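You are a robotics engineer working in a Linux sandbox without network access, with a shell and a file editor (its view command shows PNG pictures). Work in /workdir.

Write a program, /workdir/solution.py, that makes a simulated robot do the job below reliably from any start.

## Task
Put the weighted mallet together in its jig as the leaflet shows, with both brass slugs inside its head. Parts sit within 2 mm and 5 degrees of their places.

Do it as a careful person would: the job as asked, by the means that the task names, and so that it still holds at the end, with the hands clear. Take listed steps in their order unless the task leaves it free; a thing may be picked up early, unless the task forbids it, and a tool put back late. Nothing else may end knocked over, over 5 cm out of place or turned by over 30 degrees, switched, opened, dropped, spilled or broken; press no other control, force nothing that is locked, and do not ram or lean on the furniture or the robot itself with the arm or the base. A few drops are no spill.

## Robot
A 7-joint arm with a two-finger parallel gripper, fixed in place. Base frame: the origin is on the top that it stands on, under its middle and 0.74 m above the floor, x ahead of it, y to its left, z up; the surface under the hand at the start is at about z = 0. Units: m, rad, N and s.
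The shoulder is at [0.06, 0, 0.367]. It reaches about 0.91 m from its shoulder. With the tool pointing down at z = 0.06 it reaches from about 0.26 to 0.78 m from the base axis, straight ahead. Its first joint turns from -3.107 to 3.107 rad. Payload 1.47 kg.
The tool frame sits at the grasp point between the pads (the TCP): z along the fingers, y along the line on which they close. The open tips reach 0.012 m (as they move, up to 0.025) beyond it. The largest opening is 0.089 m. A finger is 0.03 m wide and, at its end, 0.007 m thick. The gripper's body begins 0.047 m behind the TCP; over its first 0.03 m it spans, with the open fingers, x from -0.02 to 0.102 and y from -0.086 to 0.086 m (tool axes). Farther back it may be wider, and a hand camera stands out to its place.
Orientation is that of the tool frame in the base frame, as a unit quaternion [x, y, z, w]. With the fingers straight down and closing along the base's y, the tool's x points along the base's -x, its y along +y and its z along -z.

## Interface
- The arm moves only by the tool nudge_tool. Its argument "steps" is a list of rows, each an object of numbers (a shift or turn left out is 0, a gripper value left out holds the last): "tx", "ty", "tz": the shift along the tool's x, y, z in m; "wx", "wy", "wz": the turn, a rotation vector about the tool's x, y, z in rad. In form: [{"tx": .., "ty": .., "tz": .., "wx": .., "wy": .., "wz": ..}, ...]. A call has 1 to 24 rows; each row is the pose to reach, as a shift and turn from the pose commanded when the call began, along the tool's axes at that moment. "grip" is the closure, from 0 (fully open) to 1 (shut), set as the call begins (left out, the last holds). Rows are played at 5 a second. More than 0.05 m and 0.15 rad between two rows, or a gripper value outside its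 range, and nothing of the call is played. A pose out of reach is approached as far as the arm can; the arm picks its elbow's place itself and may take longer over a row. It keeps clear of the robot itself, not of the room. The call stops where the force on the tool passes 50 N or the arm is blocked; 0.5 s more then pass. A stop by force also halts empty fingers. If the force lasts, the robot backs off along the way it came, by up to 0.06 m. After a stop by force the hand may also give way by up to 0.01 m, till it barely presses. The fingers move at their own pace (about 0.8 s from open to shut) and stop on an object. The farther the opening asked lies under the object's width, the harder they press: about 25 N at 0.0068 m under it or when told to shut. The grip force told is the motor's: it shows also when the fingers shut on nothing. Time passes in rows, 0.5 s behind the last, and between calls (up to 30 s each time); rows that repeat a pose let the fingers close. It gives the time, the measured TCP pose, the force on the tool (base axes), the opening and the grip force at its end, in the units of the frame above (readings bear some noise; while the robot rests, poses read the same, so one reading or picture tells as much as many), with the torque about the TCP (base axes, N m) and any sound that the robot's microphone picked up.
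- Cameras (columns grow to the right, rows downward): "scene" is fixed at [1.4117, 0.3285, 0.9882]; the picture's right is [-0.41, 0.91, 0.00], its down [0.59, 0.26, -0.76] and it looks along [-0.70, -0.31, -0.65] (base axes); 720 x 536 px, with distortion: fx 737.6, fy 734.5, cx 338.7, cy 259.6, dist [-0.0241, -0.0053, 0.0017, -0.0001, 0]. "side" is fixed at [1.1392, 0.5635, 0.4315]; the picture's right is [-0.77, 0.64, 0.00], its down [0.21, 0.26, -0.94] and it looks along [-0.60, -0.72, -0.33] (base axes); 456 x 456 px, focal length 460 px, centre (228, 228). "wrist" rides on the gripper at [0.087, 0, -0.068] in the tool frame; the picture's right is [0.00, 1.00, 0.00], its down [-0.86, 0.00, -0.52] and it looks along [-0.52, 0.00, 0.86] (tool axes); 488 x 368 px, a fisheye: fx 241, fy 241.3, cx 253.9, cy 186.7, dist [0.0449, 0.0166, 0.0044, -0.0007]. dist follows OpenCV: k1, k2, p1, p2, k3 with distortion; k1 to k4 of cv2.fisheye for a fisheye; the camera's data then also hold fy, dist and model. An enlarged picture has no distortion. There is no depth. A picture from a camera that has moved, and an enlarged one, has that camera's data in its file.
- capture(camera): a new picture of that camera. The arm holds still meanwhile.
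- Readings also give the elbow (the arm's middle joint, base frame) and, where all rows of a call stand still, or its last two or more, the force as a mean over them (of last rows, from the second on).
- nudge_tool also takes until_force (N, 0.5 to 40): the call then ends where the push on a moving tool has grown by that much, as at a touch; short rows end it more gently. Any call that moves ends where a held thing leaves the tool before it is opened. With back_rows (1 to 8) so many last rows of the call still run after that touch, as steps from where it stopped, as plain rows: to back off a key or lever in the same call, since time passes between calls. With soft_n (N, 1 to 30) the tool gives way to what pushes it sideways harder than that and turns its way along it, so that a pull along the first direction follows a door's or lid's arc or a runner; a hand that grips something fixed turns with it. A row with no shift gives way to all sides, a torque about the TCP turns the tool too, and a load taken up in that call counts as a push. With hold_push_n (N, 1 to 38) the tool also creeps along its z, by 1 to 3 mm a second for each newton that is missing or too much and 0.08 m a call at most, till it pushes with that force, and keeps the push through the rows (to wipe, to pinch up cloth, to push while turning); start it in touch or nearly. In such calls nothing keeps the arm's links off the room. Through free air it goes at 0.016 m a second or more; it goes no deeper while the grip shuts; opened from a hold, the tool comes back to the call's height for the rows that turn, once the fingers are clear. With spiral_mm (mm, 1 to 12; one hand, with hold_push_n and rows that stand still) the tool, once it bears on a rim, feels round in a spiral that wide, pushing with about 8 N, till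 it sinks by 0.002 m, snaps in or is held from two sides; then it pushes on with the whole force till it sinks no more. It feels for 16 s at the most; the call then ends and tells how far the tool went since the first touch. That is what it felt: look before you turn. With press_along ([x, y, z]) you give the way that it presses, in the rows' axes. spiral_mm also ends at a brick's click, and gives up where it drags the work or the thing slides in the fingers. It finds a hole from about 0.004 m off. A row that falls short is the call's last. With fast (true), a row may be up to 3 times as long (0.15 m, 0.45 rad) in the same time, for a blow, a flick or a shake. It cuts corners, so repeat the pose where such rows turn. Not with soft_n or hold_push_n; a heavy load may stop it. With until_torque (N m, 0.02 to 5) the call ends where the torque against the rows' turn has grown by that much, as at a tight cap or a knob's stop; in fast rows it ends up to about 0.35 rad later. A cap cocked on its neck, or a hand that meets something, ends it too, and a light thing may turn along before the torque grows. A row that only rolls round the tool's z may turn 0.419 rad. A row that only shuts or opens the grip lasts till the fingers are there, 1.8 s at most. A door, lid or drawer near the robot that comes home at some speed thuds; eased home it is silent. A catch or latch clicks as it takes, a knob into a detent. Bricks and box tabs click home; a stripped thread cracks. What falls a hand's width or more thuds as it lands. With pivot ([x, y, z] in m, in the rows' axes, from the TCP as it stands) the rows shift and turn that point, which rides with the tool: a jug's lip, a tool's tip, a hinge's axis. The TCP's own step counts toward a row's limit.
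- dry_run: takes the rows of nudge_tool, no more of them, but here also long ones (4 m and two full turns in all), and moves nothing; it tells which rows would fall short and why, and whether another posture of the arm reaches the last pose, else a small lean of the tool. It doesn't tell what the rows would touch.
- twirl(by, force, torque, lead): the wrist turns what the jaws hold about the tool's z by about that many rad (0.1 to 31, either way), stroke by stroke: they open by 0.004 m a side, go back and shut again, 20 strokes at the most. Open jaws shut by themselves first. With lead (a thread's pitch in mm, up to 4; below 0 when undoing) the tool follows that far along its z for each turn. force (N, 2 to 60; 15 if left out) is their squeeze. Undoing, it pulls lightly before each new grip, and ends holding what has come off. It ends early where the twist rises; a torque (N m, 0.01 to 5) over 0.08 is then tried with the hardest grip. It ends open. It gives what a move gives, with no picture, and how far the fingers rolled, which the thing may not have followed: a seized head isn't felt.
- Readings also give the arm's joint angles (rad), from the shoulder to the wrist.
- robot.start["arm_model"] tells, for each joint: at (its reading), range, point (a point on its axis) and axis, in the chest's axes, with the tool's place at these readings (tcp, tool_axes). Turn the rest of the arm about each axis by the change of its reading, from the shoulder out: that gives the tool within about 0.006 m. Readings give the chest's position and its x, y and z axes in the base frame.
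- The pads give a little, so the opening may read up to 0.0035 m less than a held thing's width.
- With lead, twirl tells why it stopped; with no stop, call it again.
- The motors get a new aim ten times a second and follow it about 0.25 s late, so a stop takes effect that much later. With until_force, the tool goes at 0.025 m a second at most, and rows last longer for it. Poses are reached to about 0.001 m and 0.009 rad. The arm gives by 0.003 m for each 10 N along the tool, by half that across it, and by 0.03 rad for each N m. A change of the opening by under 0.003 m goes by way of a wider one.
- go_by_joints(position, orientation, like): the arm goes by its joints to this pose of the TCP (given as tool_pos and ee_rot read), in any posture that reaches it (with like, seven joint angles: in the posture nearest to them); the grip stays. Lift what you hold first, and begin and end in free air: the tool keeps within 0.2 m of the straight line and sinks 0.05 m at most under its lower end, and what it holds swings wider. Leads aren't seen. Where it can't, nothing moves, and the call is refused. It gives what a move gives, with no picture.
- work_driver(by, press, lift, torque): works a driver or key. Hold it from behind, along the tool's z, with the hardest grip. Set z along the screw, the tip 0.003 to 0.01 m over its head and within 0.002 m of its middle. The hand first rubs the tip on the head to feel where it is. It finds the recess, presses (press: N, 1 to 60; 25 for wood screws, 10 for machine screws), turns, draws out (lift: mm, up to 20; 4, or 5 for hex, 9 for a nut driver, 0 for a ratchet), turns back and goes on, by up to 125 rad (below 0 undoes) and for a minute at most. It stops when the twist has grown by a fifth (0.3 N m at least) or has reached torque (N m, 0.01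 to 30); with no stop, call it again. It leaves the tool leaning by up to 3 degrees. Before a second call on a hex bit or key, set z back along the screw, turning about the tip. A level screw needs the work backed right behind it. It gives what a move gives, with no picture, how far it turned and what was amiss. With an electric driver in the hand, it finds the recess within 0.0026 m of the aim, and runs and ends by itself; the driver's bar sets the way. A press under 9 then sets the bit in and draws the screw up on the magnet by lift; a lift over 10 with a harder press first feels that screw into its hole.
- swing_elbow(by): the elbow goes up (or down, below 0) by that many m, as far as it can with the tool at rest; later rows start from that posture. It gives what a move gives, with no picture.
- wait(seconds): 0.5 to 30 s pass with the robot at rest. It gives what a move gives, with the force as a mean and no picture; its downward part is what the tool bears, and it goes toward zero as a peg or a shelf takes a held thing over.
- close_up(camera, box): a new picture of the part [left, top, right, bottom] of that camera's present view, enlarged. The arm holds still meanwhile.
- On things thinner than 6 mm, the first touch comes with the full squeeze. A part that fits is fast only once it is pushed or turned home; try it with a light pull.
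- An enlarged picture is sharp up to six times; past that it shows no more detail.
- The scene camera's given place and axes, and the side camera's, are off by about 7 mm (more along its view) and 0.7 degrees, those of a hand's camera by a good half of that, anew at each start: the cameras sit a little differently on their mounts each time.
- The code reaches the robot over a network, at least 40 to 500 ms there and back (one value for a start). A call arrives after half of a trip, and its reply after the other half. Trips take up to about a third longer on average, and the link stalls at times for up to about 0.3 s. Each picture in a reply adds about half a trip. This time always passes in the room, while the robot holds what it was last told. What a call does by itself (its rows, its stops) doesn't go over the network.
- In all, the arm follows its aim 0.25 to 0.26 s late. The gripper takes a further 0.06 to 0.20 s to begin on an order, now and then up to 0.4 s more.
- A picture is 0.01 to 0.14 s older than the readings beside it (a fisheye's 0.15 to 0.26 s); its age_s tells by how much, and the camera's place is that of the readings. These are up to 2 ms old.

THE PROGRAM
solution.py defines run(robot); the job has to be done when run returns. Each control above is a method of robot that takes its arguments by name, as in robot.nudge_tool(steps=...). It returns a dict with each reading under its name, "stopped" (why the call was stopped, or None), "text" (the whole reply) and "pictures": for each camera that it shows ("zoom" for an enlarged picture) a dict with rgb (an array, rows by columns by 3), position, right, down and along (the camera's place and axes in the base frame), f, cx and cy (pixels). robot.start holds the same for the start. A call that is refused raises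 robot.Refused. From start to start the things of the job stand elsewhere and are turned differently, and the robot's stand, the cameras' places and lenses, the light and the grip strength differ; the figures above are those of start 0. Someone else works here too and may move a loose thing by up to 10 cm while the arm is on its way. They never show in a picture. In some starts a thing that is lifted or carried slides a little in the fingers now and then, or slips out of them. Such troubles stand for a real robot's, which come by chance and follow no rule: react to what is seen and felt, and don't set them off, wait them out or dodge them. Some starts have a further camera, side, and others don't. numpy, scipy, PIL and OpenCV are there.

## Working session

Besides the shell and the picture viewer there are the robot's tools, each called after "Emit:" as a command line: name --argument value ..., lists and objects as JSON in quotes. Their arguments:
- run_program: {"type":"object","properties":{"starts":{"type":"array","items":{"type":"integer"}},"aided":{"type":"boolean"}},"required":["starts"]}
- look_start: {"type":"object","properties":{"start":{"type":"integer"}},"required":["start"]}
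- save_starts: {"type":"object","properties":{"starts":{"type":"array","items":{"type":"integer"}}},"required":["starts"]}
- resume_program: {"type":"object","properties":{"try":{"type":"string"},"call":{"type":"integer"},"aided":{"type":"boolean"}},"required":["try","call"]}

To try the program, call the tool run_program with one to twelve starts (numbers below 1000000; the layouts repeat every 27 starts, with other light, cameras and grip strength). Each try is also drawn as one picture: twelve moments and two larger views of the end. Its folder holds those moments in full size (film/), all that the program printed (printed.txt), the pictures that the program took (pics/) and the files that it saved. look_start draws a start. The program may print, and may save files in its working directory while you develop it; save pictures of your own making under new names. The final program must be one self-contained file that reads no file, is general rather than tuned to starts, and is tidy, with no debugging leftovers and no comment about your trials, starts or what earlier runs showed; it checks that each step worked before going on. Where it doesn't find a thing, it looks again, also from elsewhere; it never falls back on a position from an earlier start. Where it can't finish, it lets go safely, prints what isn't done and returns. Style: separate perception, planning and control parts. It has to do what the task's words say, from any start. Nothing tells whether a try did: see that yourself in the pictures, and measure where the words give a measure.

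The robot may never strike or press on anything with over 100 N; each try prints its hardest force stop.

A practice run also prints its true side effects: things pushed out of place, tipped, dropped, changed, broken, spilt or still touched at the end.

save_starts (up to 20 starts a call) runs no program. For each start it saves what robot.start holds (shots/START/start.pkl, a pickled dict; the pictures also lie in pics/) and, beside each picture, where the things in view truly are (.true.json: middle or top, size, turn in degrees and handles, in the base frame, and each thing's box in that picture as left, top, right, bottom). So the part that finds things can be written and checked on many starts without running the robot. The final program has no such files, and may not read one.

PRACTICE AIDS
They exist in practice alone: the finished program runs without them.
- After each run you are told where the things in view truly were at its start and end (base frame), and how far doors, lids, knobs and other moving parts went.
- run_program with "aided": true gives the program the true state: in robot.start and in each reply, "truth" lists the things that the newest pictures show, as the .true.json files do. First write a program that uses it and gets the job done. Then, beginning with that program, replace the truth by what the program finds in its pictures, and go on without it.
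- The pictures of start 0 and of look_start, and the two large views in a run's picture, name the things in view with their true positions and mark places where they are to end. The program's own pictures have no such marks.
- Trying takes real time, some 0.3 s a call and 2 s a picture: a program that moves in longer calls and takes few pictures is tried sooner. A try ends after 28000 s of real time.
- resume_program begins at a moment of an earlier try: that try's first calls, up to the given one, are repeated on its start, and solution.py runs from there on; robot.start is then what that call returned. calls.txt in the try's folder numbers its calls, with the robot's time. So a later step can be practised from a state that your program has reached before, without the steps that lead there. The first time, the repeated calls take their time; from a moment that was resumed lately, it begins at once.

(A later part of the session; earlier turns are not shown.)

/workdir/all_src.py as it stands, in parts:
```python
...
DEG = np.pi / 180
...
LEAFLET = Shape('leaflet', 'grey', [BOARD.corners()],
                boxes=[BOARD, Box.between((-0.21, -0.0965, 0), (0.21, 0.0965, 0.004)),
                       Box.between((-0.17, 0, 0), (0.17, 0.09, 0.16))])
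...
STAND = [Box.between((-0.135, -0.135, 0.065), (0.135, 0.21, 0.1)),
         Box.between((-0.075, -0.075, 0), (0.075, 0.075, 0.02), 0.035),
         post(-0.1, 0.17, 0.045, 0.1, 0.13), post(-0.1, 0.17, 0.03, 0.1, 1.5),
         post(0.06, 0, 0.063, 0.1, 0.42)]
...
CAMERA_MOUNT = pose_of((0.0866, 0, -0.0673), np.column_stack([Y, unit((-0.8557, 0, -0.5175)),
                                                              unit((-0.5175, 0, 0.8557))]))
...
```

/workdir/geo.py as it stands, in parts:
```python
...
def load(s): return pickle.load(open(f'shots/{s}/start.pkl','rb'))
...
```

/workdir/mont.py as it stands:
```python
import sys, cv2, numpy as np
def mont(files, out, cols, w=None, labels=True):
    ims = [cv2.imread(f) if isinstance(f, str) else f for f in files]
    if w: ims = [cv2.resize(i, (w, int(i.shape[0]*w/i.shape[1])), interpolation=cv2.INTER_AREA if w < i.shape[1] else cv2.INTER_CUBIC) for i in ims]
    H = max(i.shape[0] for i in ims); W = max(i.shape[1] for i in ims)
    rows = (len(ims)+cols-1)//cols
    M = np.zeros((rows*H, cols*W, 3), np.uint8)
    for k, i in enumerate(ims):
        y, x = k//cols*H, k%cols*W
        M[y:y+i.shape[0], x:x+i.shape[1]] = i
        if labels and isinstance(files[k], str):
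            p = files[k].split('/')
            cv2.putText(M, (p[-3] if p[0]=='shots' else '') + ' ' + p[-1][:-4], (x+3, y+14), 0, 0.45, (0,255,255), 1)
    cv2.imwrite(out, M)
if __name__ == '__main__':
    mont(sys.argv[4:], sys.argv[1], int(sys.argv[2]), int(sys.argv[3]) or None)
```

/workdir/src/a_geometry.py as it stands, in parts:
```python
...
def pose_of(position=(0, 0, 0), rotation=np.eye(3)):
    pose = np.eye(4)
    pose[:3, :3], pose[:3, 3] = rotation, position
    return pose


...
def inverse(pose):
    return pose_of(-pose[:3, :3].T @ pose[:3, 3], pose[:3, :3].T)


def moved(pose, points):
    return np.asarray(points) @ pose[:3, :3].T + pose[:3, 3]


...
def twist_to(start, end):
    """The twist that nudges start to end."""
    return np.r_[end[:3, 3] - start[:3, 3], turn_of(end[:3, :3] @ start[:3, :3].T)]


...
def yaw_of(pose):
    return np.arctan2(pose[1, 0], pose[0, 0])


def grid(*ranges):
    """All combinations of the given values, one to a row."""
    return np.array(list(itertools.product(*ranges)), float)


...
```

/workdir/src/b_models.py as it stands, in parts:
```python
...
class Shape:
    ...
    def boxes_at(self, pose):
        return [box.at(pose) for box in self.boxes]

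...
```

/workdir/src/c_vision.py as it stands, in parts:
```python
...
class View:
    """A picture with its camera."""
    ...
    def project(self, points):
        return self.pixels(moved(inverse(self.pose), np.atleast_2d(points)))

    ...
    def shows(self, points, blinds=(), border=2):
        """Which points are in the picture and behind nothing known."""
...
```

```bash
cd /workdir && cat dev.py t_find.py exphead.py; ls runs shots shots/0 shots/0/pics
```

```text
import glob, json, pickle, sys, time
SRC = ''.join(open(f).read() + '\n\n' for f in sorted(glob.glob('/workdir/src/*.py')))
exec(compile(SRC, '/workdir/all_src.py', 'exec')); open('/workdir/all_src.py', 'w').write(SRC)
from geo import loadpic, load
from mont import mont
np.set_printoptions(precision=4, suppress=True, linewidth=200)
def draw(view, shape, pose, blinds=(), im=None, scale=1, reach=3):
    if im is None: im = cv2.resize(view.rgb[:,:,::-1].astype(np.uint8), None, fx=scale, fy=scale, interpolation=cv2.INTER_CUBIC)
    o = outline_of(shape, pose, view, blinds)
    if not len(o.points): return im
    off, found = find_edges(view, o, shape.colour, reach)
    for p, d, f in zip(o.pixels, off, found):
        cv2.circle(im, tuple(int(round(c)) for c in ((p+0.5)*scale-0.5)*4), 4, (0,255,0) if f and abs(d) < 1.5 else (0,0,255), -1, cv2.LINE_AA, 2)
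    return im
from dev import *
def truth(s):
    T = {}
    for f in glob.glob(f'shots/{s}/pics/*.true.json'):
        for t in json.load(open(f))['things']: T[(t['name'].split()[-1], tuple(t['centre']))] = t
    return T
out = {}; ims = []
for s in map(int, sys.argv[1:]) if len(sys.argv) > 1 else range(20):
    st = load(s); T = truth(s); t0 = time.time()
    V = {c: View(p, doubt=0.015 if c == 'wrist' else 0.025) for c, p in st['pictures'].items()}
    w = V['wrist']; w.blinds = [b.at(w.pose @ inverse(CAMERA_MOUNT)) for b in hand_blinds(0.089)]
    W = World(); J = {c: find_jig(v) for c, v in V.items()}
    W.jig = max(J.values(), key=lambda j: j[1])[0]; t1 = time.time()
    W.leaflet, sc = find_leaflet([V['scene'], w], W.jig); t2 = time.time()
    W.wall = find_wall([V['scene'], w], W.leaflet); t3 = time.time()
    lt = [t for k, t in T.items() if k[0] == 'leaflet']
    le = (np.round((W.leaflet[:2,3]-lt[0]['centre'][:2])*1e3), round((yaw_of(W.leaflet)/DEG-lt[0]['yaw']+180)%360-180,1)) if lt else None
    rel = inverse(W.leaflet) @ W.wall
    print(s, 'jig', {c: round(float(j[1]),2) for c, j in J.items()}, W.jig[:2,3].round(3), round(yaw_of(W.jig)/DEG), 'leaf %.2f' % sc, le, 'wall %.3f %.0f (jig %.0f)' % (rel[1,3], yaw_of(rel)/DEG, yaw_of(inverse(W.jig)@W.wall)/DEG), 't %.1f %.1f %.1f' % (t1-t0, t2-t1, t3-t2))
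    out[s] = (W.jig, W.leaflet, W.wall)
    line = ''
    for c, v in V.items():
        found = [x for sh in (CHEEK, CORE, SLUG, HANDLE) for x in find_parts(v, sh, W)] + [x for x in [find_rack(v, W)] if x]
        line += f'  {c}:'
        for x in found:
            c2 = [np.array(k[1]) for k in T if k[0] == x.shape.name] or [np.mean([k[1] for k in T if k[0]=='dowel'], 0)]
            e = min(np.linalg.norm((x.position-p)[:2]) for p in c2)
            line += f' {x.shape.name[:2]}{e*1e3:.0f}' + ('!!' if e > .04 else '')
    print(line, 't %.1f' % (time.time()-t3))
    im = draw(V['scene'], LEAFLET, W.leaflet); draw(V['scene'], STOPS, W.jig, im=im)
    for p in V['scene'].project(moved(W.wall, grid(np.linspace(-.6,.6,40),[0],[0]))): cv2.circle(im, tuple(map(int, np.clip(p,-999,9999))), 2, (255,0,255), -1)
    ims.append(im)
if len(sys.argv) == 1: pickle.dump(out, open('v/fix.pkl','wb'))
mont(ims, 'v/a.png', 5, 384)
import numpy as np, pickle, time
from scipy.spatial.transform import Rotation as Rot
np.set_printoptions(precision=4, suppress=True, linewidth=200)
DOWN = np.diag([-1., 1., -1.])
def Rz(a): return Rot.from_euler('z', a).as_matrix()
def Ry(a): return Rot.from_euler('y', a).as_matrix()
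def Rx(a): return Rot.from_euler('x', a).as_matrix()
def ori(yaw, tilt=0, roll=0): return Rz(np.radians(yaw)) @ DOWN @ Ry(np.radians(tilt)) @ Rx(np.radians(roll))
class Arm:
    def __init__(s, robot):
        s.r = robot; s.last = robot.start; s.sync(); s.log = []
    def meas(s): return np.array(s.last['tool_pos']), Rot.from_quat(s.last['ee_rot']).as_matrix()
    def sync(s): s.p, s.R = s.meas()
    def row(s, p, R):
        t = s.R.T @ (p - s.p); w = Rot.from_matrix(s.R.T @ R).as_rotvec()
        return dict(zip(('tx','ty','tz','wx','wy','wz'), map(float, np.r_[t, w])))
    def go(s, p, R=None, step=0.04, hold=1, **kw):
        p = np.array(p, float); R = s.R if R is None else R
        while True:
            w = Rot.from_matrix(s.R.T @ R).as_rotvec()
            n = max(1, int(np.ceil(max(np.linalg.norm(p - s.p)/step, np.linalg.norm(w)/0.14))))
            m = min(n, 24-hold)
            P = [(s.p + (p-s.p)*i/n, s.R @ Rot.from_rotvec(w*i/n).as_matrix()) for i in range(1, m+1)]
            if m == n: P += [P[-1]]*hold
            s.last = s.r.nudge_tool(steps=[s.row(*x) for x in P], **kw)
            s.p, s.R = P[-1]
            if s.last['stopped']:
                print('STOP', s.last['text']); s.sync(); break
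            if m == n: break
        return s.last
    def err(s):
        p, R = s.meas()
        return np.r_[(p - s.p)*1e3, Rot.from_matrix(R @ s.R.T).as_rotvec()*1e3]
    def snap(s, tag, box=None):
        r = s.r.capture(camera='wrist') if box is None else s.r.close_up(camera='wrist', box=[int(b) for b in box])
        pic = list(r['pictures'].values())[0]
        s.log.append(dict(tag=tag, pic=pic, cmd=(s.p, s.R), meas=s.meas(), q=s.last['joint angles'], w=s.last['gripper_width'], box=box, truth=r.get('truth')))
        return pic
    def zoom(s, tag, X, rad):
        p, R = s.p, s.R
        c = p + R @ [0.087, 0, -0.068]; A = np.array([[0,1,0],[-.856,0,-.517],[-.517,0,.856]]) @ R.T
        v = A @ (np.array(X) - c); d = np.linalg.norm(v); r = np.hypot(*v[:2]); th = np.arctan2(r, v[2]); th *= 1+.0449*th**2+.0166*th**4
        u = np.array([253.9, 186.7]) + 241*th*v[:2]/r; h = max(241*rad/d, 30)
        return s.snap(tag, [max(u[0]-h,0), max(u[1]-h,0), min(u[0]+h,488), min(u[1]+h,368)])
    def save(s): pickle.dump(s.log, open('log.pkl', 'wb'))

def skew(a): return np.array([[0,-a[2],a[1]],[a[2],0,-a[0]],[-a[1],a[0],0]])
class Kin:
    def __init__(s, st):
        m = st['arm_model']; c = np.array([0, 0, 0.367])
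        s.q0 = np.array(m['at']); s.lo, s.hi = np.array(m['range']).T
        s.pt = np.array(m['point']) + c; ax = np.array(m['axis']); s.ax = ax/np.linalg.norm(ax, axis=1)[:,None]
        s.K = np.array([skew(a) for a in s.ax]); s.K2 = s.K @ s.K
        s.tcp = np.array(m['tcp']) + c; s.R0 = Rot.from_matrix(np.array(m['tool_axes']).T).as_matrix()
    def fk(s, q):
        q = np.atleast_2d(q); n = len(q); d = q - s.q0
        R = np.tile(np.eye(3), (n,1,1)); t = np.zeros((n,3)); P = np.empty((n,7,3)); A = np.empty((n,7,3))
        for j in range(7):
            P[:,j] = R @ s.pt[j] + t; A[:,j] = R @ s.ax[j]
            R = R @ (np.eye(3) + np.sin(d[:,j])[:,None,None]*s.K[j] + (1-np.cos(d[:,j]))[:,None,None]*s.K2[j])
            t = P[:,j] - R @ s.pt[j]
        return R @ s.tcp + t, R @ s.R0, P, A
    def ik(s, p, R, q, it=60):
        q = np.array(q, float)
        for i in range(it):
            x, Rt, P, A = s.fk(q)
            e = np.c_[p - x, 0.3*Rot.from_matrix(R @ Rt.transpose(0,2,1)).as_rotvec()]
            J = np.concatenate([np.cross(A, x[:,None]-P), 0.3*A], 2).transpose(0,2,1)
            dq = (J.transpose(0,2,1) @ np.linalg.solve(J @ J.transpose(0,2,1) + 1e-4*np.eye(6), e[...,None]))[...,0]
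            dq *= np.minimum(1, 0.4/np.maximum(np.abs(dq).max(1), 1e-9))[:,None]
            q = q + dq; q[:,6] = (q[:,6]+np.pi) % (2*np.pi) - np.pi
            q = np.clip(q, s.lo+0.15, s.hi-0.15)
        return q, np.linalg.norm(e, axis=1)
    def best(s, p, R):
        az = np.arctan2(p[1], p[0]-0.06)
        seeds = np.array([[az - 0.6*k, 0.2, k, 2.2, 0, 0.8, q7] for k in (0, -.3, .3, -.7, .7) for q7 in (-2, 0, 2)])
        q, e = s.ik(np.array(p), R, seeds)
        P = s.fk(q)[2]
        c = e*1000 - P[:,3,2] + 0.05*np.abs(q[:,2]) + 0.05*np.abs(q[:,4])
        i = np.argmin(c); return q[i], e[i]
def jgo(a, K, p, R):
    q, e = K.best(p, R)
    t = time.time(); t0 = a.last['time']
    a.last = a.r.go_by_joints(position=[float(v) for v in p], orientation=[float(v) for v in Rot.from_matrix(R).as_quat()], like=[float(v) for v in q])
    a.p, a.R = np.array(p, float), R
    0 and print('jgo', np.array(p), 'ikerr %.4f' % e, 'dq', np.array(a.last['joint angles'])-q, 'err', a.err(), a.last['stopped'], 'dt %.1f real %.1f' % (a.last['time']-t0, time.time()-t))
runs:
002_start0
003_start0
004_start0
005_start0
006_start0
007_start0
008_start0

shots:
0
1
10
11
12
13
14
15
16
17
18
19
2
3
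4
5
6
7
8
9

shots/0:
pics
start.pkl

shots/0/pics:
000_scene.json
000_scene.png
000_scene.true.json
000_side.json
000_side.png
000_side.true.json
000_wrist.json
000_wrist.png
000_wrist.true.json
```

View /workdir/v/a.png

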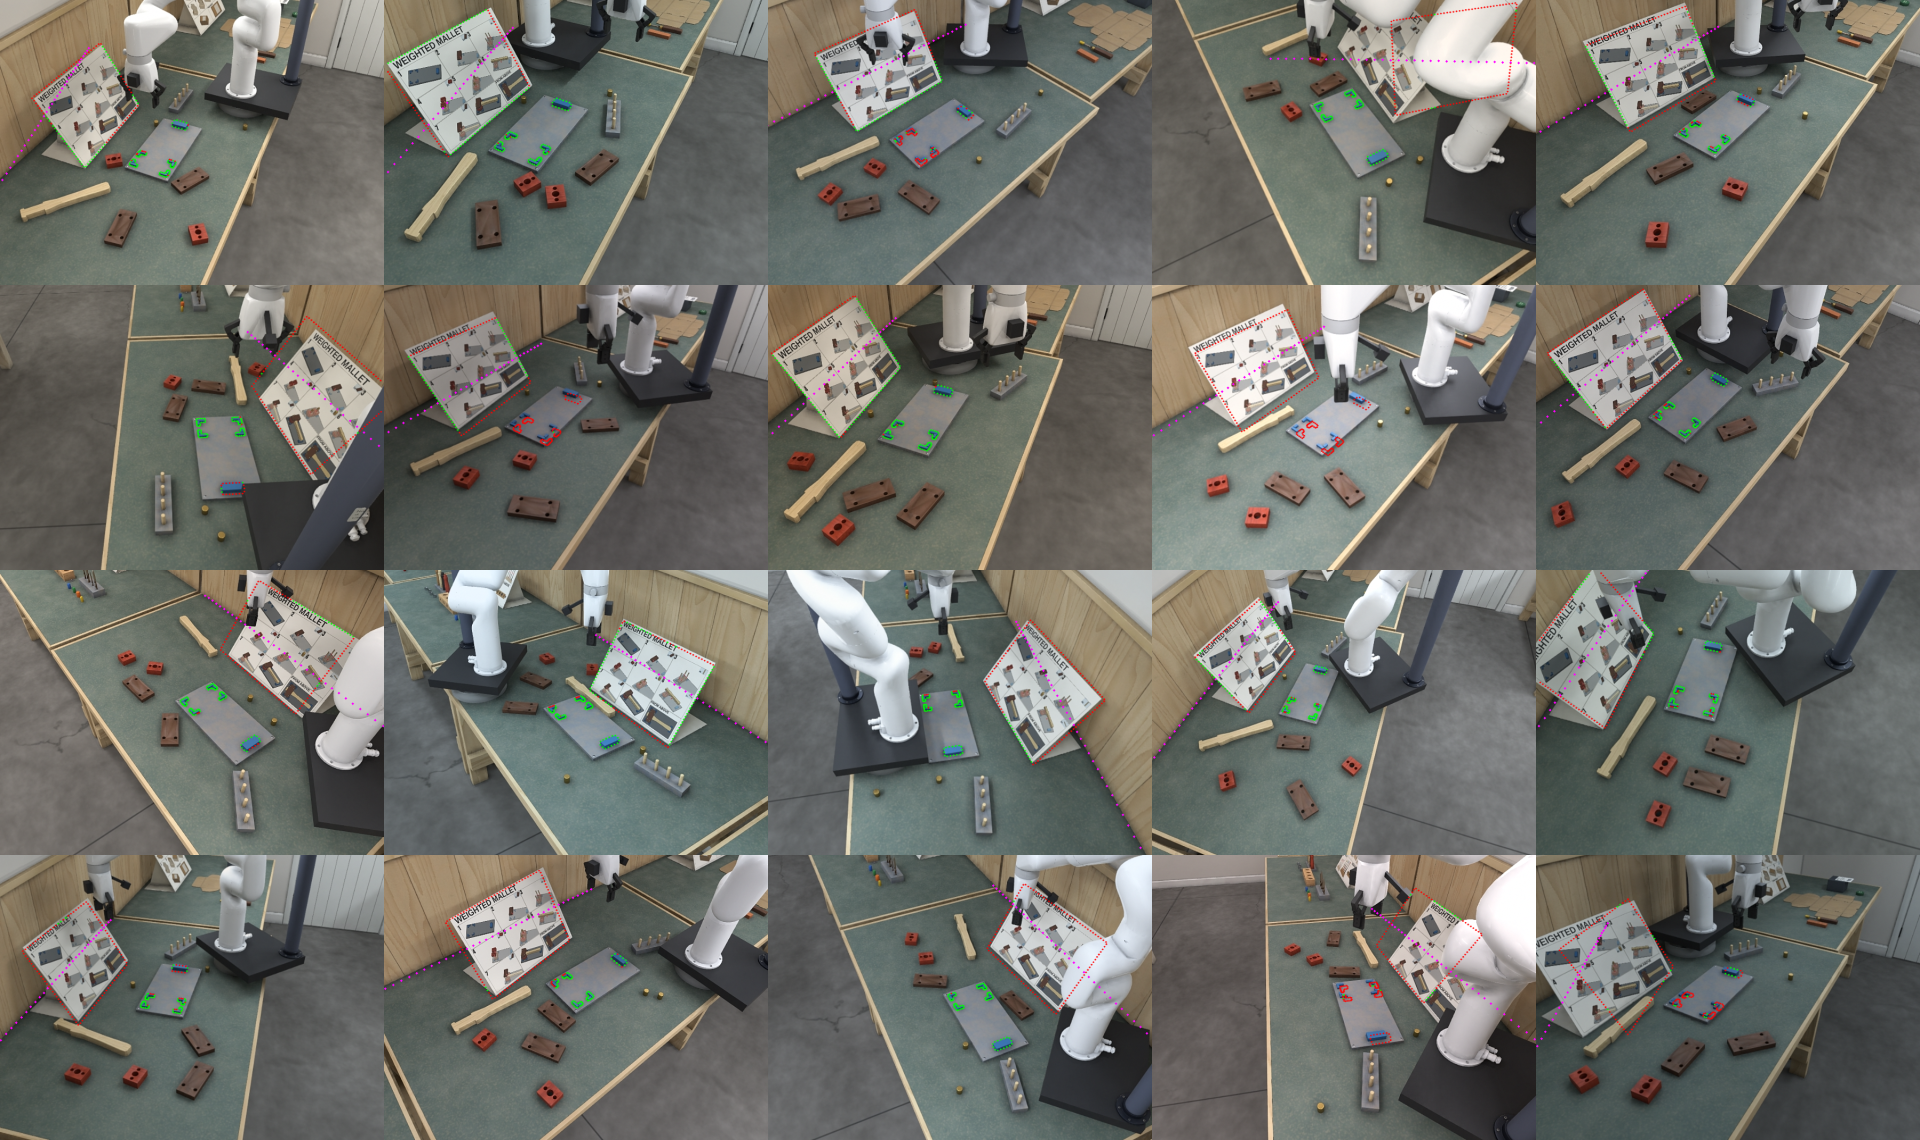

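View /workdir/start0/pics/000_scene.png

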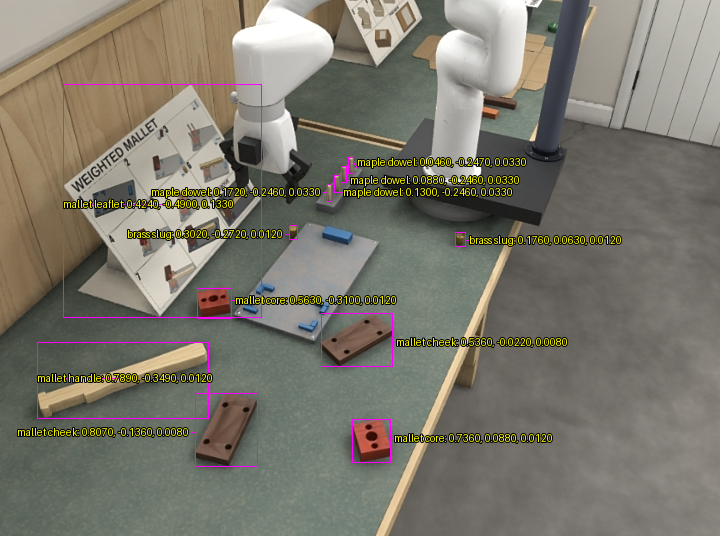

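```bash
cd /workdir && cat lay.py; python3 - <<'E'
import json,glob,pickle
import numpy as np
for s in range(20):
    T={}
    for f in glob.glob(f'shots/{s}/pics/*.true.json'):
        for t in json.load(open(f))['things']: T[(t['name'].split()[-1], tuple(t['centre']))]=t
    st=pickle.load(open(f'shots/{s}/start.pkl','rb'))
    print(s, list(st['pictures']), np.round(st['tool_pos'],2), np.round(st['ee_rot'],2), ' '.join(f"{k[0][:2]}({k[1][0]:.2f},{k[1][1]:.2f},{t['yaw']:.0f})" for k,t in sorted(T.items()) if k[0]!='dowel'), 'do', np.round(np.mean([k[1] for k in T if k[0]=='dowel'],0)[:2],2))
print(list(T.values())[0])
print(st['arm_model'])
E
```

```text
import pickle, json, glob, numpy as np, cv2
for s in range(20):
    st = pickle.load(open(f'shots/{s}/start.pkl','rb'))
    print('start', s, st['tool_pos'], st['ee_rot'], list(st['pictures']), st['pictures']['scene']['position'], st['pictures']['scene']['rgb'].shape, st['pictures']['wrist']['rgb'].shape, st['chest position'])
    t = json.load(open(f'shots/{s}/pics/000_scene.true.json'))['things']
    print('    ', '; '.join(f"{x['name'].split()[-1]} {x['centre'][0]:.3f},{x['centre'][1]:.3f} r{np.hypot(x['centre'][0]-.06,x['centre'][1]):.2f} {x['yaw']:.0f}" for x in t))
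    print('    ', sorted(set((x['name'], tuple(x['size']), x['centre'][2]) for x in t)))
0 ['scene', 'wrist', 'side'] [ 0.49 -0.22  0.26] [0. 1. 0. 0.] ch(0.54,-0.02,62) ch(0.81,-0.14,98) co(0.56,-0.31,-51) co(0.74,0.09,-143) ha(0.79,-0.35,140) le(0.42,-0.49,-178) sl(0.18,0.06,96) sl(0.30,-0.27,56) do [ 0.11 -0.25]
1 ['scene', 'wrist', 'side'] [0.2  0.38 0.28] [0. 1. 0. 0.] ch(0.48,0.45,75) ch(0.78,0.29,-50) co(0.63,0.31,155) co(0.63,0.40,37) ha(0.75,0.14,-171) ra(0.26,0.40,-159) sl(0.14,0.34,18) sl(0.32,0.09,91) do [0.26 0.4 ]
2 ['scene', 'wrist', 'side'] [ 0.42 -0.28  0.3 ] [0. 1. 0. 0.] ch(0.73,-0.18,-33) ch(0.78,-0.36,18) co(0.63,-0.33,61) co(0.74,-0.46,151) ha(0.59,-0.47,124) le(0.25,-0.35,135) sl(0.23,0.27,13) sl(0.58,0.01,79) do [0.4  0.15]
3 ['scene', 'wrist', 'side'] [ 0.52 -0.14  0.26] [-0.  1.  0.  0.] ch(0.52,-0.23,143) ch(0.74,-0.13,126) co(0.60,-0.35,-12) co(0.60,-0.07,143) ha(0.72,-0.43,52) le(0.34,-0.34,132) sl(0.16,-0.00,23) sl(0.24,0.10,137) do [0.27 0.25]
4 ['scene', 'wrist', 'side'] [0.35 0.13 0.32] [0. 1. 0. 0.] ch(0.26,-0.21,40) ch(0.57,-0.32,26) co(0.68,-0.15,57) co(0.79,-0.36,-10) ha(0.56,-0.50,135) ra(0.20,0.14,139) sl(0.23,0.02,30) sl(0.40,0.14,-28) do [0.2  0.14]
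5 ['scene', 'wrist', 'side'] [0.4  0.16 0.32] [0. 1. 0. 0.] ch(0.53,0.36,71) ch(0.64,0.23,165) co(0.67,0.37,150) co(0.74,0.03,138) ha(0.68,0.12,176) le(0.38,-0.08,-169) sl(0.05,0.28,-167) sl(0.12,0.31,-66) do [0.15 0.42]
6 ['scene', 'wrist', 'side'] [0.32 0.28 0.32] [0. 1. 0. 0.] ch(0.27,0.21,-97) ch(0.53,0.50,69) co(0.54,0.33,-34) co(0.70,0.36,-123) ha(0.73,0.24,-153) sl(0.19,-0.05,-133) sl(0.49,-0.05,46) do [ 0.24 -0.16]
7 ['scene', 'wrist', 'side'] [ 0.46 -0.04  0.27] [0. 1. 0. 0.] ch(0.56,-0.44,-178) ch(0.64,-0.33,35) co(0.38,-0.60,-120) co(0.64,-0.53,124) ha(0.47,-0.53,132) ra(0.26,0.13,117) sl(0.15,-0.12,-174) sl(0.24,-0.37,-48) do [0.26 0.13]
8 ['scene', 'wrist', 'side'] [0.43 0.32 0.33] [0. 1. 0. 0.] ch(0.41,0.39,32) ch(0.58,0.39,-126) co(0.65,0.48,-6) co(0.78,0.37,-165) ha(0.69,0.13,38) sl(0.15,0.08,-167) sl(0.26,0.14,-34) do [ 0.25 -0.16]
9 ['scene', 'wrist', 'side'] [0.23 0.4  0.28] [0. 1. 0. 0.] ch(0.32,0.31,-117) ch(0.56,0.29,-170) co(0.65,0.13,-178) co(0.87,0.10,65) ha(0.66,0.03,177) ra(0.07,0.30,146) sl(-0.10,0.22,-109) sl(0.21,-0.00,-75) do [0.07 0.3 ]
10 ['scene', 'wrist', 'side'] [ 0.34 -0.36  0.28] [-0.  1.  0.  0.] ch(0.55,-0.06,-170) ch(0.70,-0.23,-130) co(0.66,-0.34,0) co(0.79,-0.38,44) ha(0.53,-0.58,-54) le(0.17,-0.39,133) sl(0.21,-0.15,148) sl(0.29,-0.24,145) do [0.31 0.15]
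11 ['scene', 'wrist', 'side'] [ 0.46 -0.03  0.29] [-0.  1.  0.  0.] ch(0.21,-0.11,96) ch(0.21,0.09,67) co(0.21,0.27,-44) co(0.42,0.22,-80) ha(0.45,0.02,-45) le(0.66,0.02,-42) sl(0.46,-0.42,104) sl(0.67,-0.25,-108) do [ 0.73 -0.35]
12 ['scene', 'wrist', 'side'] [0.24 0.28 0.29] [0. 1. 0. 0.] ch(0.03,0.49,-18) ch(0.15,0.32,-49) co(0.16,0.50,163) co(0.24,0.52,63) ha(0.34,0.55,91) le(0.54,0.07,-82) sl(-0.03,-0.17,-162) sl(0.16,-0.16,-62) do [ 0.28 -0.26]
13 ['scene', 'wrist', 'side'] [ 0.3  -0.2   0.29] [0. 1. 0. 0.] ch(0.44,0.16,-121) ch(0.50,0.38,6) co(0.29,0.35,-69) co(0.71,0.20,85) ha(0.63,0.03,174) le(0.46,-0.28,-141) ra(0.04,-0.26,-153) sl(-0.14,-0.18,129) sl(0.35,-0.18,-18) do [ 0.04 -0.26]
14 ['scene', 'wrist', 'side'] [ 0.45 -0.09  0.28] [0. 1. 0. 0.] ch(0.34,0.23,-138) ch(0.44,0.29,-136) co(0.52,0.18,-150) co(0.60,0.30,41) ha(0.58,0.04,-144) le(0.56,-0.24,-136) sl(-0.07,-0.20,124) sl(0.25,-0.27,-178) do [ 0.09 -0.3 ]
15 ['scene', 'wrist', 'side'] [ 0.51 -0.17  0.28] [0. 1. 0. 0.] ch(0.42,0.32,174) ch(0.51,0.46,121) co(0.65,0.36,-147) co(0.79,0.27,126) ha(0.70,0.14,122) le(0.62,-0.18,-138) ra(0.16,-0.21,-160) sl(0.16,-0.01,54) sl(0.46,-0.06,127) do [ 0.16 -0.21]
16 ['scene', 'wrist', 'side'] [ 0.25 -0.35  0.26] [0. 1. 0. 0.] ch(0.58,-0.17,-173) ch(0.68,-0.10,-153) co(0.76,0.03,97) co(0.81,-0.24,-166) ha(0.73,-0.33,178) le(0.50,-0.51,-170) ra(0.06,-0.20,159) sl(0.24,-0.01,-33) sl(0.27,-0.05,148) do [ 0.06 -0.2 ]
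17 ['scene', 'wrist', 'side'] [ 0.35 -0.3   0.3 ] [0. 1. 0. 0.] ch(0.29,-0.16,54) ch(0.63,-0.17,107) co(0.69,-0.27,-151) co(0.80,-0.36,-75) ha(0.59,-0.47,121) le(0.25,-0.40,143) sl(0.36,0.23,-155) sl(0.40,0.07,83) do [0.22 0.16]
18 ['scene', 'wrist', 'side'] [ 0.4  -0.06  0.35] [-0.  1.  0.  0.] ch(0.56,-0.21,124) ch(0.74,-0.41,-152) co(0.71,-0.20,-116) co(0.84,-0.21,-99) ha(0.58,-0.41,136) le(0.22,-0.33,142) sl(0.19,-0.06,-41) sl(0.29,0.32,-62) do [0.23 0.17]
19 ['scene', 'wrist', 'side'] [ 0.35 -0.18  0.26] [0. 1. 0. 0.] ch(0.38,-0.58,-179) ch(0.51,-0.43,139) co(0.23,-0.78,-13) co(0.38,-0.72,96) ha(0.15,-0.56,96) ra(0.23,0.05,63) sl(0.39,0.13,-56) sl(0.47,-0.04,-96) do [0.23 0.05]
{'name': 'mallet cheek', 'centre': [0.512, -0.435, 0.008], 'size': [0.056, 0.125, 0.016], 'yaw': 139.0, 'tilt': 0, 'foot_top_z': [0.0, 0.016], 'box': [358, 330, 450, 379]}
{'at': [-0.76969, -0.35971, 0.21066, 2.60682, 0.09634, 0.88907, 2.50821], 'range': [[-3.05433, 3.05433], [-2.02458, 2.05949], [-3.05433, 3.05433], [-0.05236, 3.15905], [-3.05433, 3.05433], [-1.65806, 3.10669], [-3.05433, 3.05433]], 'point': [[0.06, 0.0, 0.0], [0.06, 0.0, 0.0], [-0.0141, 0.0718, 0.2743], [0.0281, 0.0462, 0.2924], [0.2863, -0.1337, 0.1365], [0.2863, -0.1337, 0.1365], [0.3476, -0.1786, 0.0395]], 'axis': [[0.0, 0.0, 1.0], [0.6959, 0.7182, 0.0], [-0.2528, 0.245, 0.936], [0.5399, 0.8385, -0.0736], [0.6267, -0.4588, -0.6299], [0.5914, 0.8063, 0.0011], [0.0008, 0.0008, -1.0]], 'slides': [False, False, False, False, False, False, False], 'tcp': [0.3477, -0.1785, -0.1103], 'tool_axes': [[-1.0, -0.0004, -0.0008], [-0.0004, 1.0, 0.0008], [0.0008, 0.0008, -1.0]]}
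```

```bash
cd /workdir && cat > t_misc.py <<'E'
from dev import *
fix = pickle.load(open('v/fix.pkl','rb'))
for s in range(20):
    st = load(s); w = View(st['pictures']['wrist']); sc = View(st['pictures']['scene'])
    tool = pose_of(st['tool_pos'], Rotation.from_quat(st['ee_rot']).as_matrix())
    m = inverse(tool) @ w.pose
    jig, leaf, wall = fix[s]
    pts = moved(wall, grid(np.linspace(-.8,.8,40),[0],[.1,.15,.2])); pts = pts[sc.shows(pts, STAND+LEAFLET.boxes_at(leaf))]
    u,v = sc.project(pts).round().astype(int).T
    rl = inverse(jig) @ leaf; rw = inverse(jig) @ wall
    print(s, (twist_to(CAMERA_MOUNT, m)*1e3).round(1), w.rgb.shape[:2], w.focal.round(), 'wall tint', np.median(sc.tint[v,u],0).round(2), 'leaf', rl[:2,3].round(2), round(yaw_of(rl)/DEG), 'wall', rw[1,3].round(2), round(yaw_of(rw)/DEG), st['chest position'])
E
python3 t_misc.py; python3 -c "
import pickle
st=pickle.load(open('/workdir/shots/0/start.pkl','rb'))
print([k for k in st]); print(st['text'][:1500])"
```

```text
0 [-0.5  0.5  0.3 -1.2  0.6 -1.3] (368, 488) [241. 241.] wall tint [ 0.25 -0.19] leaf [0.1  0.32] 2 wall 0.56 17 [-0.0, 0.0, 0.3672]
1 [-0.5 -0.2  0.   0.4  0.6  0.9] (368, 488) [241. 241.] wall tint [ 0.25 -0.19] leaf [0.09 0.27] -2 wall 0.37 13 [0.0001, 0.0001, 0.3669]
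2 [-0.6 -0.3  0.3 -0.4  1.6  0.2] (368, 488) [241. 241.] wall tint [ 0.26 -0.19] leaf [0.1  0.31] 0 wall 0.47 0 [-0.0001, -0.0, 0.3669]
3 [-0.   0.6  0.3  1.6  0.4  0.3] (368, 488) [241. 241.] wall tint [ 0.09 -0.  ] leaf [0.08 0.38] 75 wall 0.41 60 [0.0001, 0.0, 0.3671]
4 [-0.1  0.8  0.3 -0.5  0.8 -0.4] (368, 488) [241. 241.] wall tint [ 0.25 -0.19] leaf [0.1 0.3] -5 wall 0.47 1 [0.0, -0.0002, 0.3669]
5 [-0.3  0.9  0.4 -2.1 -0.6 -1.6] (368, 488) [241. 241.] wall tint [0.09 0.07] leaf [-0.04  0.29] 11 wall 0.43 20 [-0.0, 0.0, 0.367]
6 [ 0.7 -0.2  0.   0.8 -1.   1.5] (368, 488) [241. 241.] wall tint [ 0.25 -0.19] leaf [0.05 0.32] 4 wall 0.45 1 [-0.0001, 0.0, 0.367]
7 [-0.2 -0.4 -0.   0.   0.7 -0.1] (368, 488) [241. 241.] wall tint [ 0.25 -0.18] leaf [0.12 0.31] 4 wall 0.42 4 [0.0, 0.0, 0.367]
8 [0.4 0.3 0.1 0.2 1.4 0.6] (368, 488) [241. 241.] wall tint [ 0.21 -0.17] leaf [0.06 0.34] 3 wall 0.5 6 [-0.0001, -0.0, 0.3671]
9 [0.6 0.1 0.2 0.8 0.7 1.4] (368, 488) [241. 241.] wall tint [ 0.25 -0.2 ] leaf [0.03 0.28] 4 wall 0.41 7 [0.0, -0.0001, 0.3669]
10 [ 0.4  0.2 -0.1 -0.5  0.2 -0.4] (368, 488) [241. 241.] wall tint [ 0.23 -0.18] leaf [0.02 0.33] -2 wall 0.44 -2 [-0.0003, 0.0, 0.367]
11 [ 0.4  0.5 -0.3  0.7  0.  -0.1] (368, 488) [241. 241.] wall tint [ 0.23 -0.17] leaf [0.13 0.25] 3 wall 0.46 0 [-0.0, 0.0002, 0.3669]
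12 [-0.   0.2 -0.1  1.8 -0.6 -0.6] (368, 488) [241. 241.] wall tint [ 0.24 -0.18] leaf [0.1  0.32] 7 wall 0.46 -2 [0.0, 0.0001, 0.367]
13 [ 0.2 -0.2  0.3 -0.2 -1.2  0.2] (368, 488) [241. 241.] wall tint [ 0.24 -0.18] leaf [0.14 0.29] -6 wall 0.46 0 [0.0002, 0.0001, 0.3671]
14 [ 0.1 -0.3 -0.1  0.2  0.2 -0.1] (368, 488) [241. 241.] wall tint [0.12 0.03] leaf [0.05 0.34] 0 wall 0.44 -3 [-0.0, -0.0002, 0.3669]
15 [ 0.3 -0.8 -0.1  1.1 -0.8  0.7] (368, 488) [241. 241.] wall tint [ 0.22 -0.14] leaf [0.04 0.34] -2 wall 0.47 1 [0.0001, 0.0, 0.3669]
16 [-0.3  0.6 -0.1 -0.6 -0.4 -0.4] (368, 488) [241. 241.] wall tint [ 0.23 -0.17] leaf [-0.05  0.28] 10 wall 0.45 1 [0.0002, -0.0001, 0.3671]
17 [ 0.  -0.7 -0.1  0.6  0.1 -1.4] (368, 488) [241. 241.] wall tint [ 0.22 -0.16] leaf [-0.03  0.31] 8 wall 0.47 2 [-0.0, -0.0001, 0.3667]
18 [-0.5  0.4 -0.   1.6  0.4  1.1] (368, 488) [241. 241.] wall tint [0.09 0.07] leaf [-0.13  0.29] 7 wall 0.4 13 [-0.0002, 0.0, 0.367]
19 [ 0.3  0.1 -0.1 -1.2  0.6 -0.4] (368, 488) [241. 241.] wall tint [ 0.24 -0.18] leaf [-0.05  0.26] 20 wall 0.47 35 [-0.0011, 0.0, 0.3671]
['stopped', 'text', 'time', 'tool_pos', 'ee_rot', 'ft_force', 'torque', 'gripper_width', 'grip_force', 'joint angles', 'elbow', 'chest position', 'chest axes', 'pictures', 'arm_model']
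time: 0.0
tool_pos: [0.4872, -0.2184, 0.2587]
ee_rot: [0.0, 1.0, 0.0, 0.0]
ft_force: [-0.1, 0.3, 0.5]
torque: [-0.01, -0.03, 0.01]
gripper_width: 0.089
grip_force: 0.0
joint angles: [-0.426, 0.112, -0.047, 2.114, 0.007, 0.916, 2.665]
elbow: [0.1376, -0.0366, 0.6489]
chest position: [-0.0, 0.0, 0.3672]
chest axes: [[1.0, 0.0, 0.0], [0.0, 1.0, 0.0], [0.0, 0.0, 1.0]]
```

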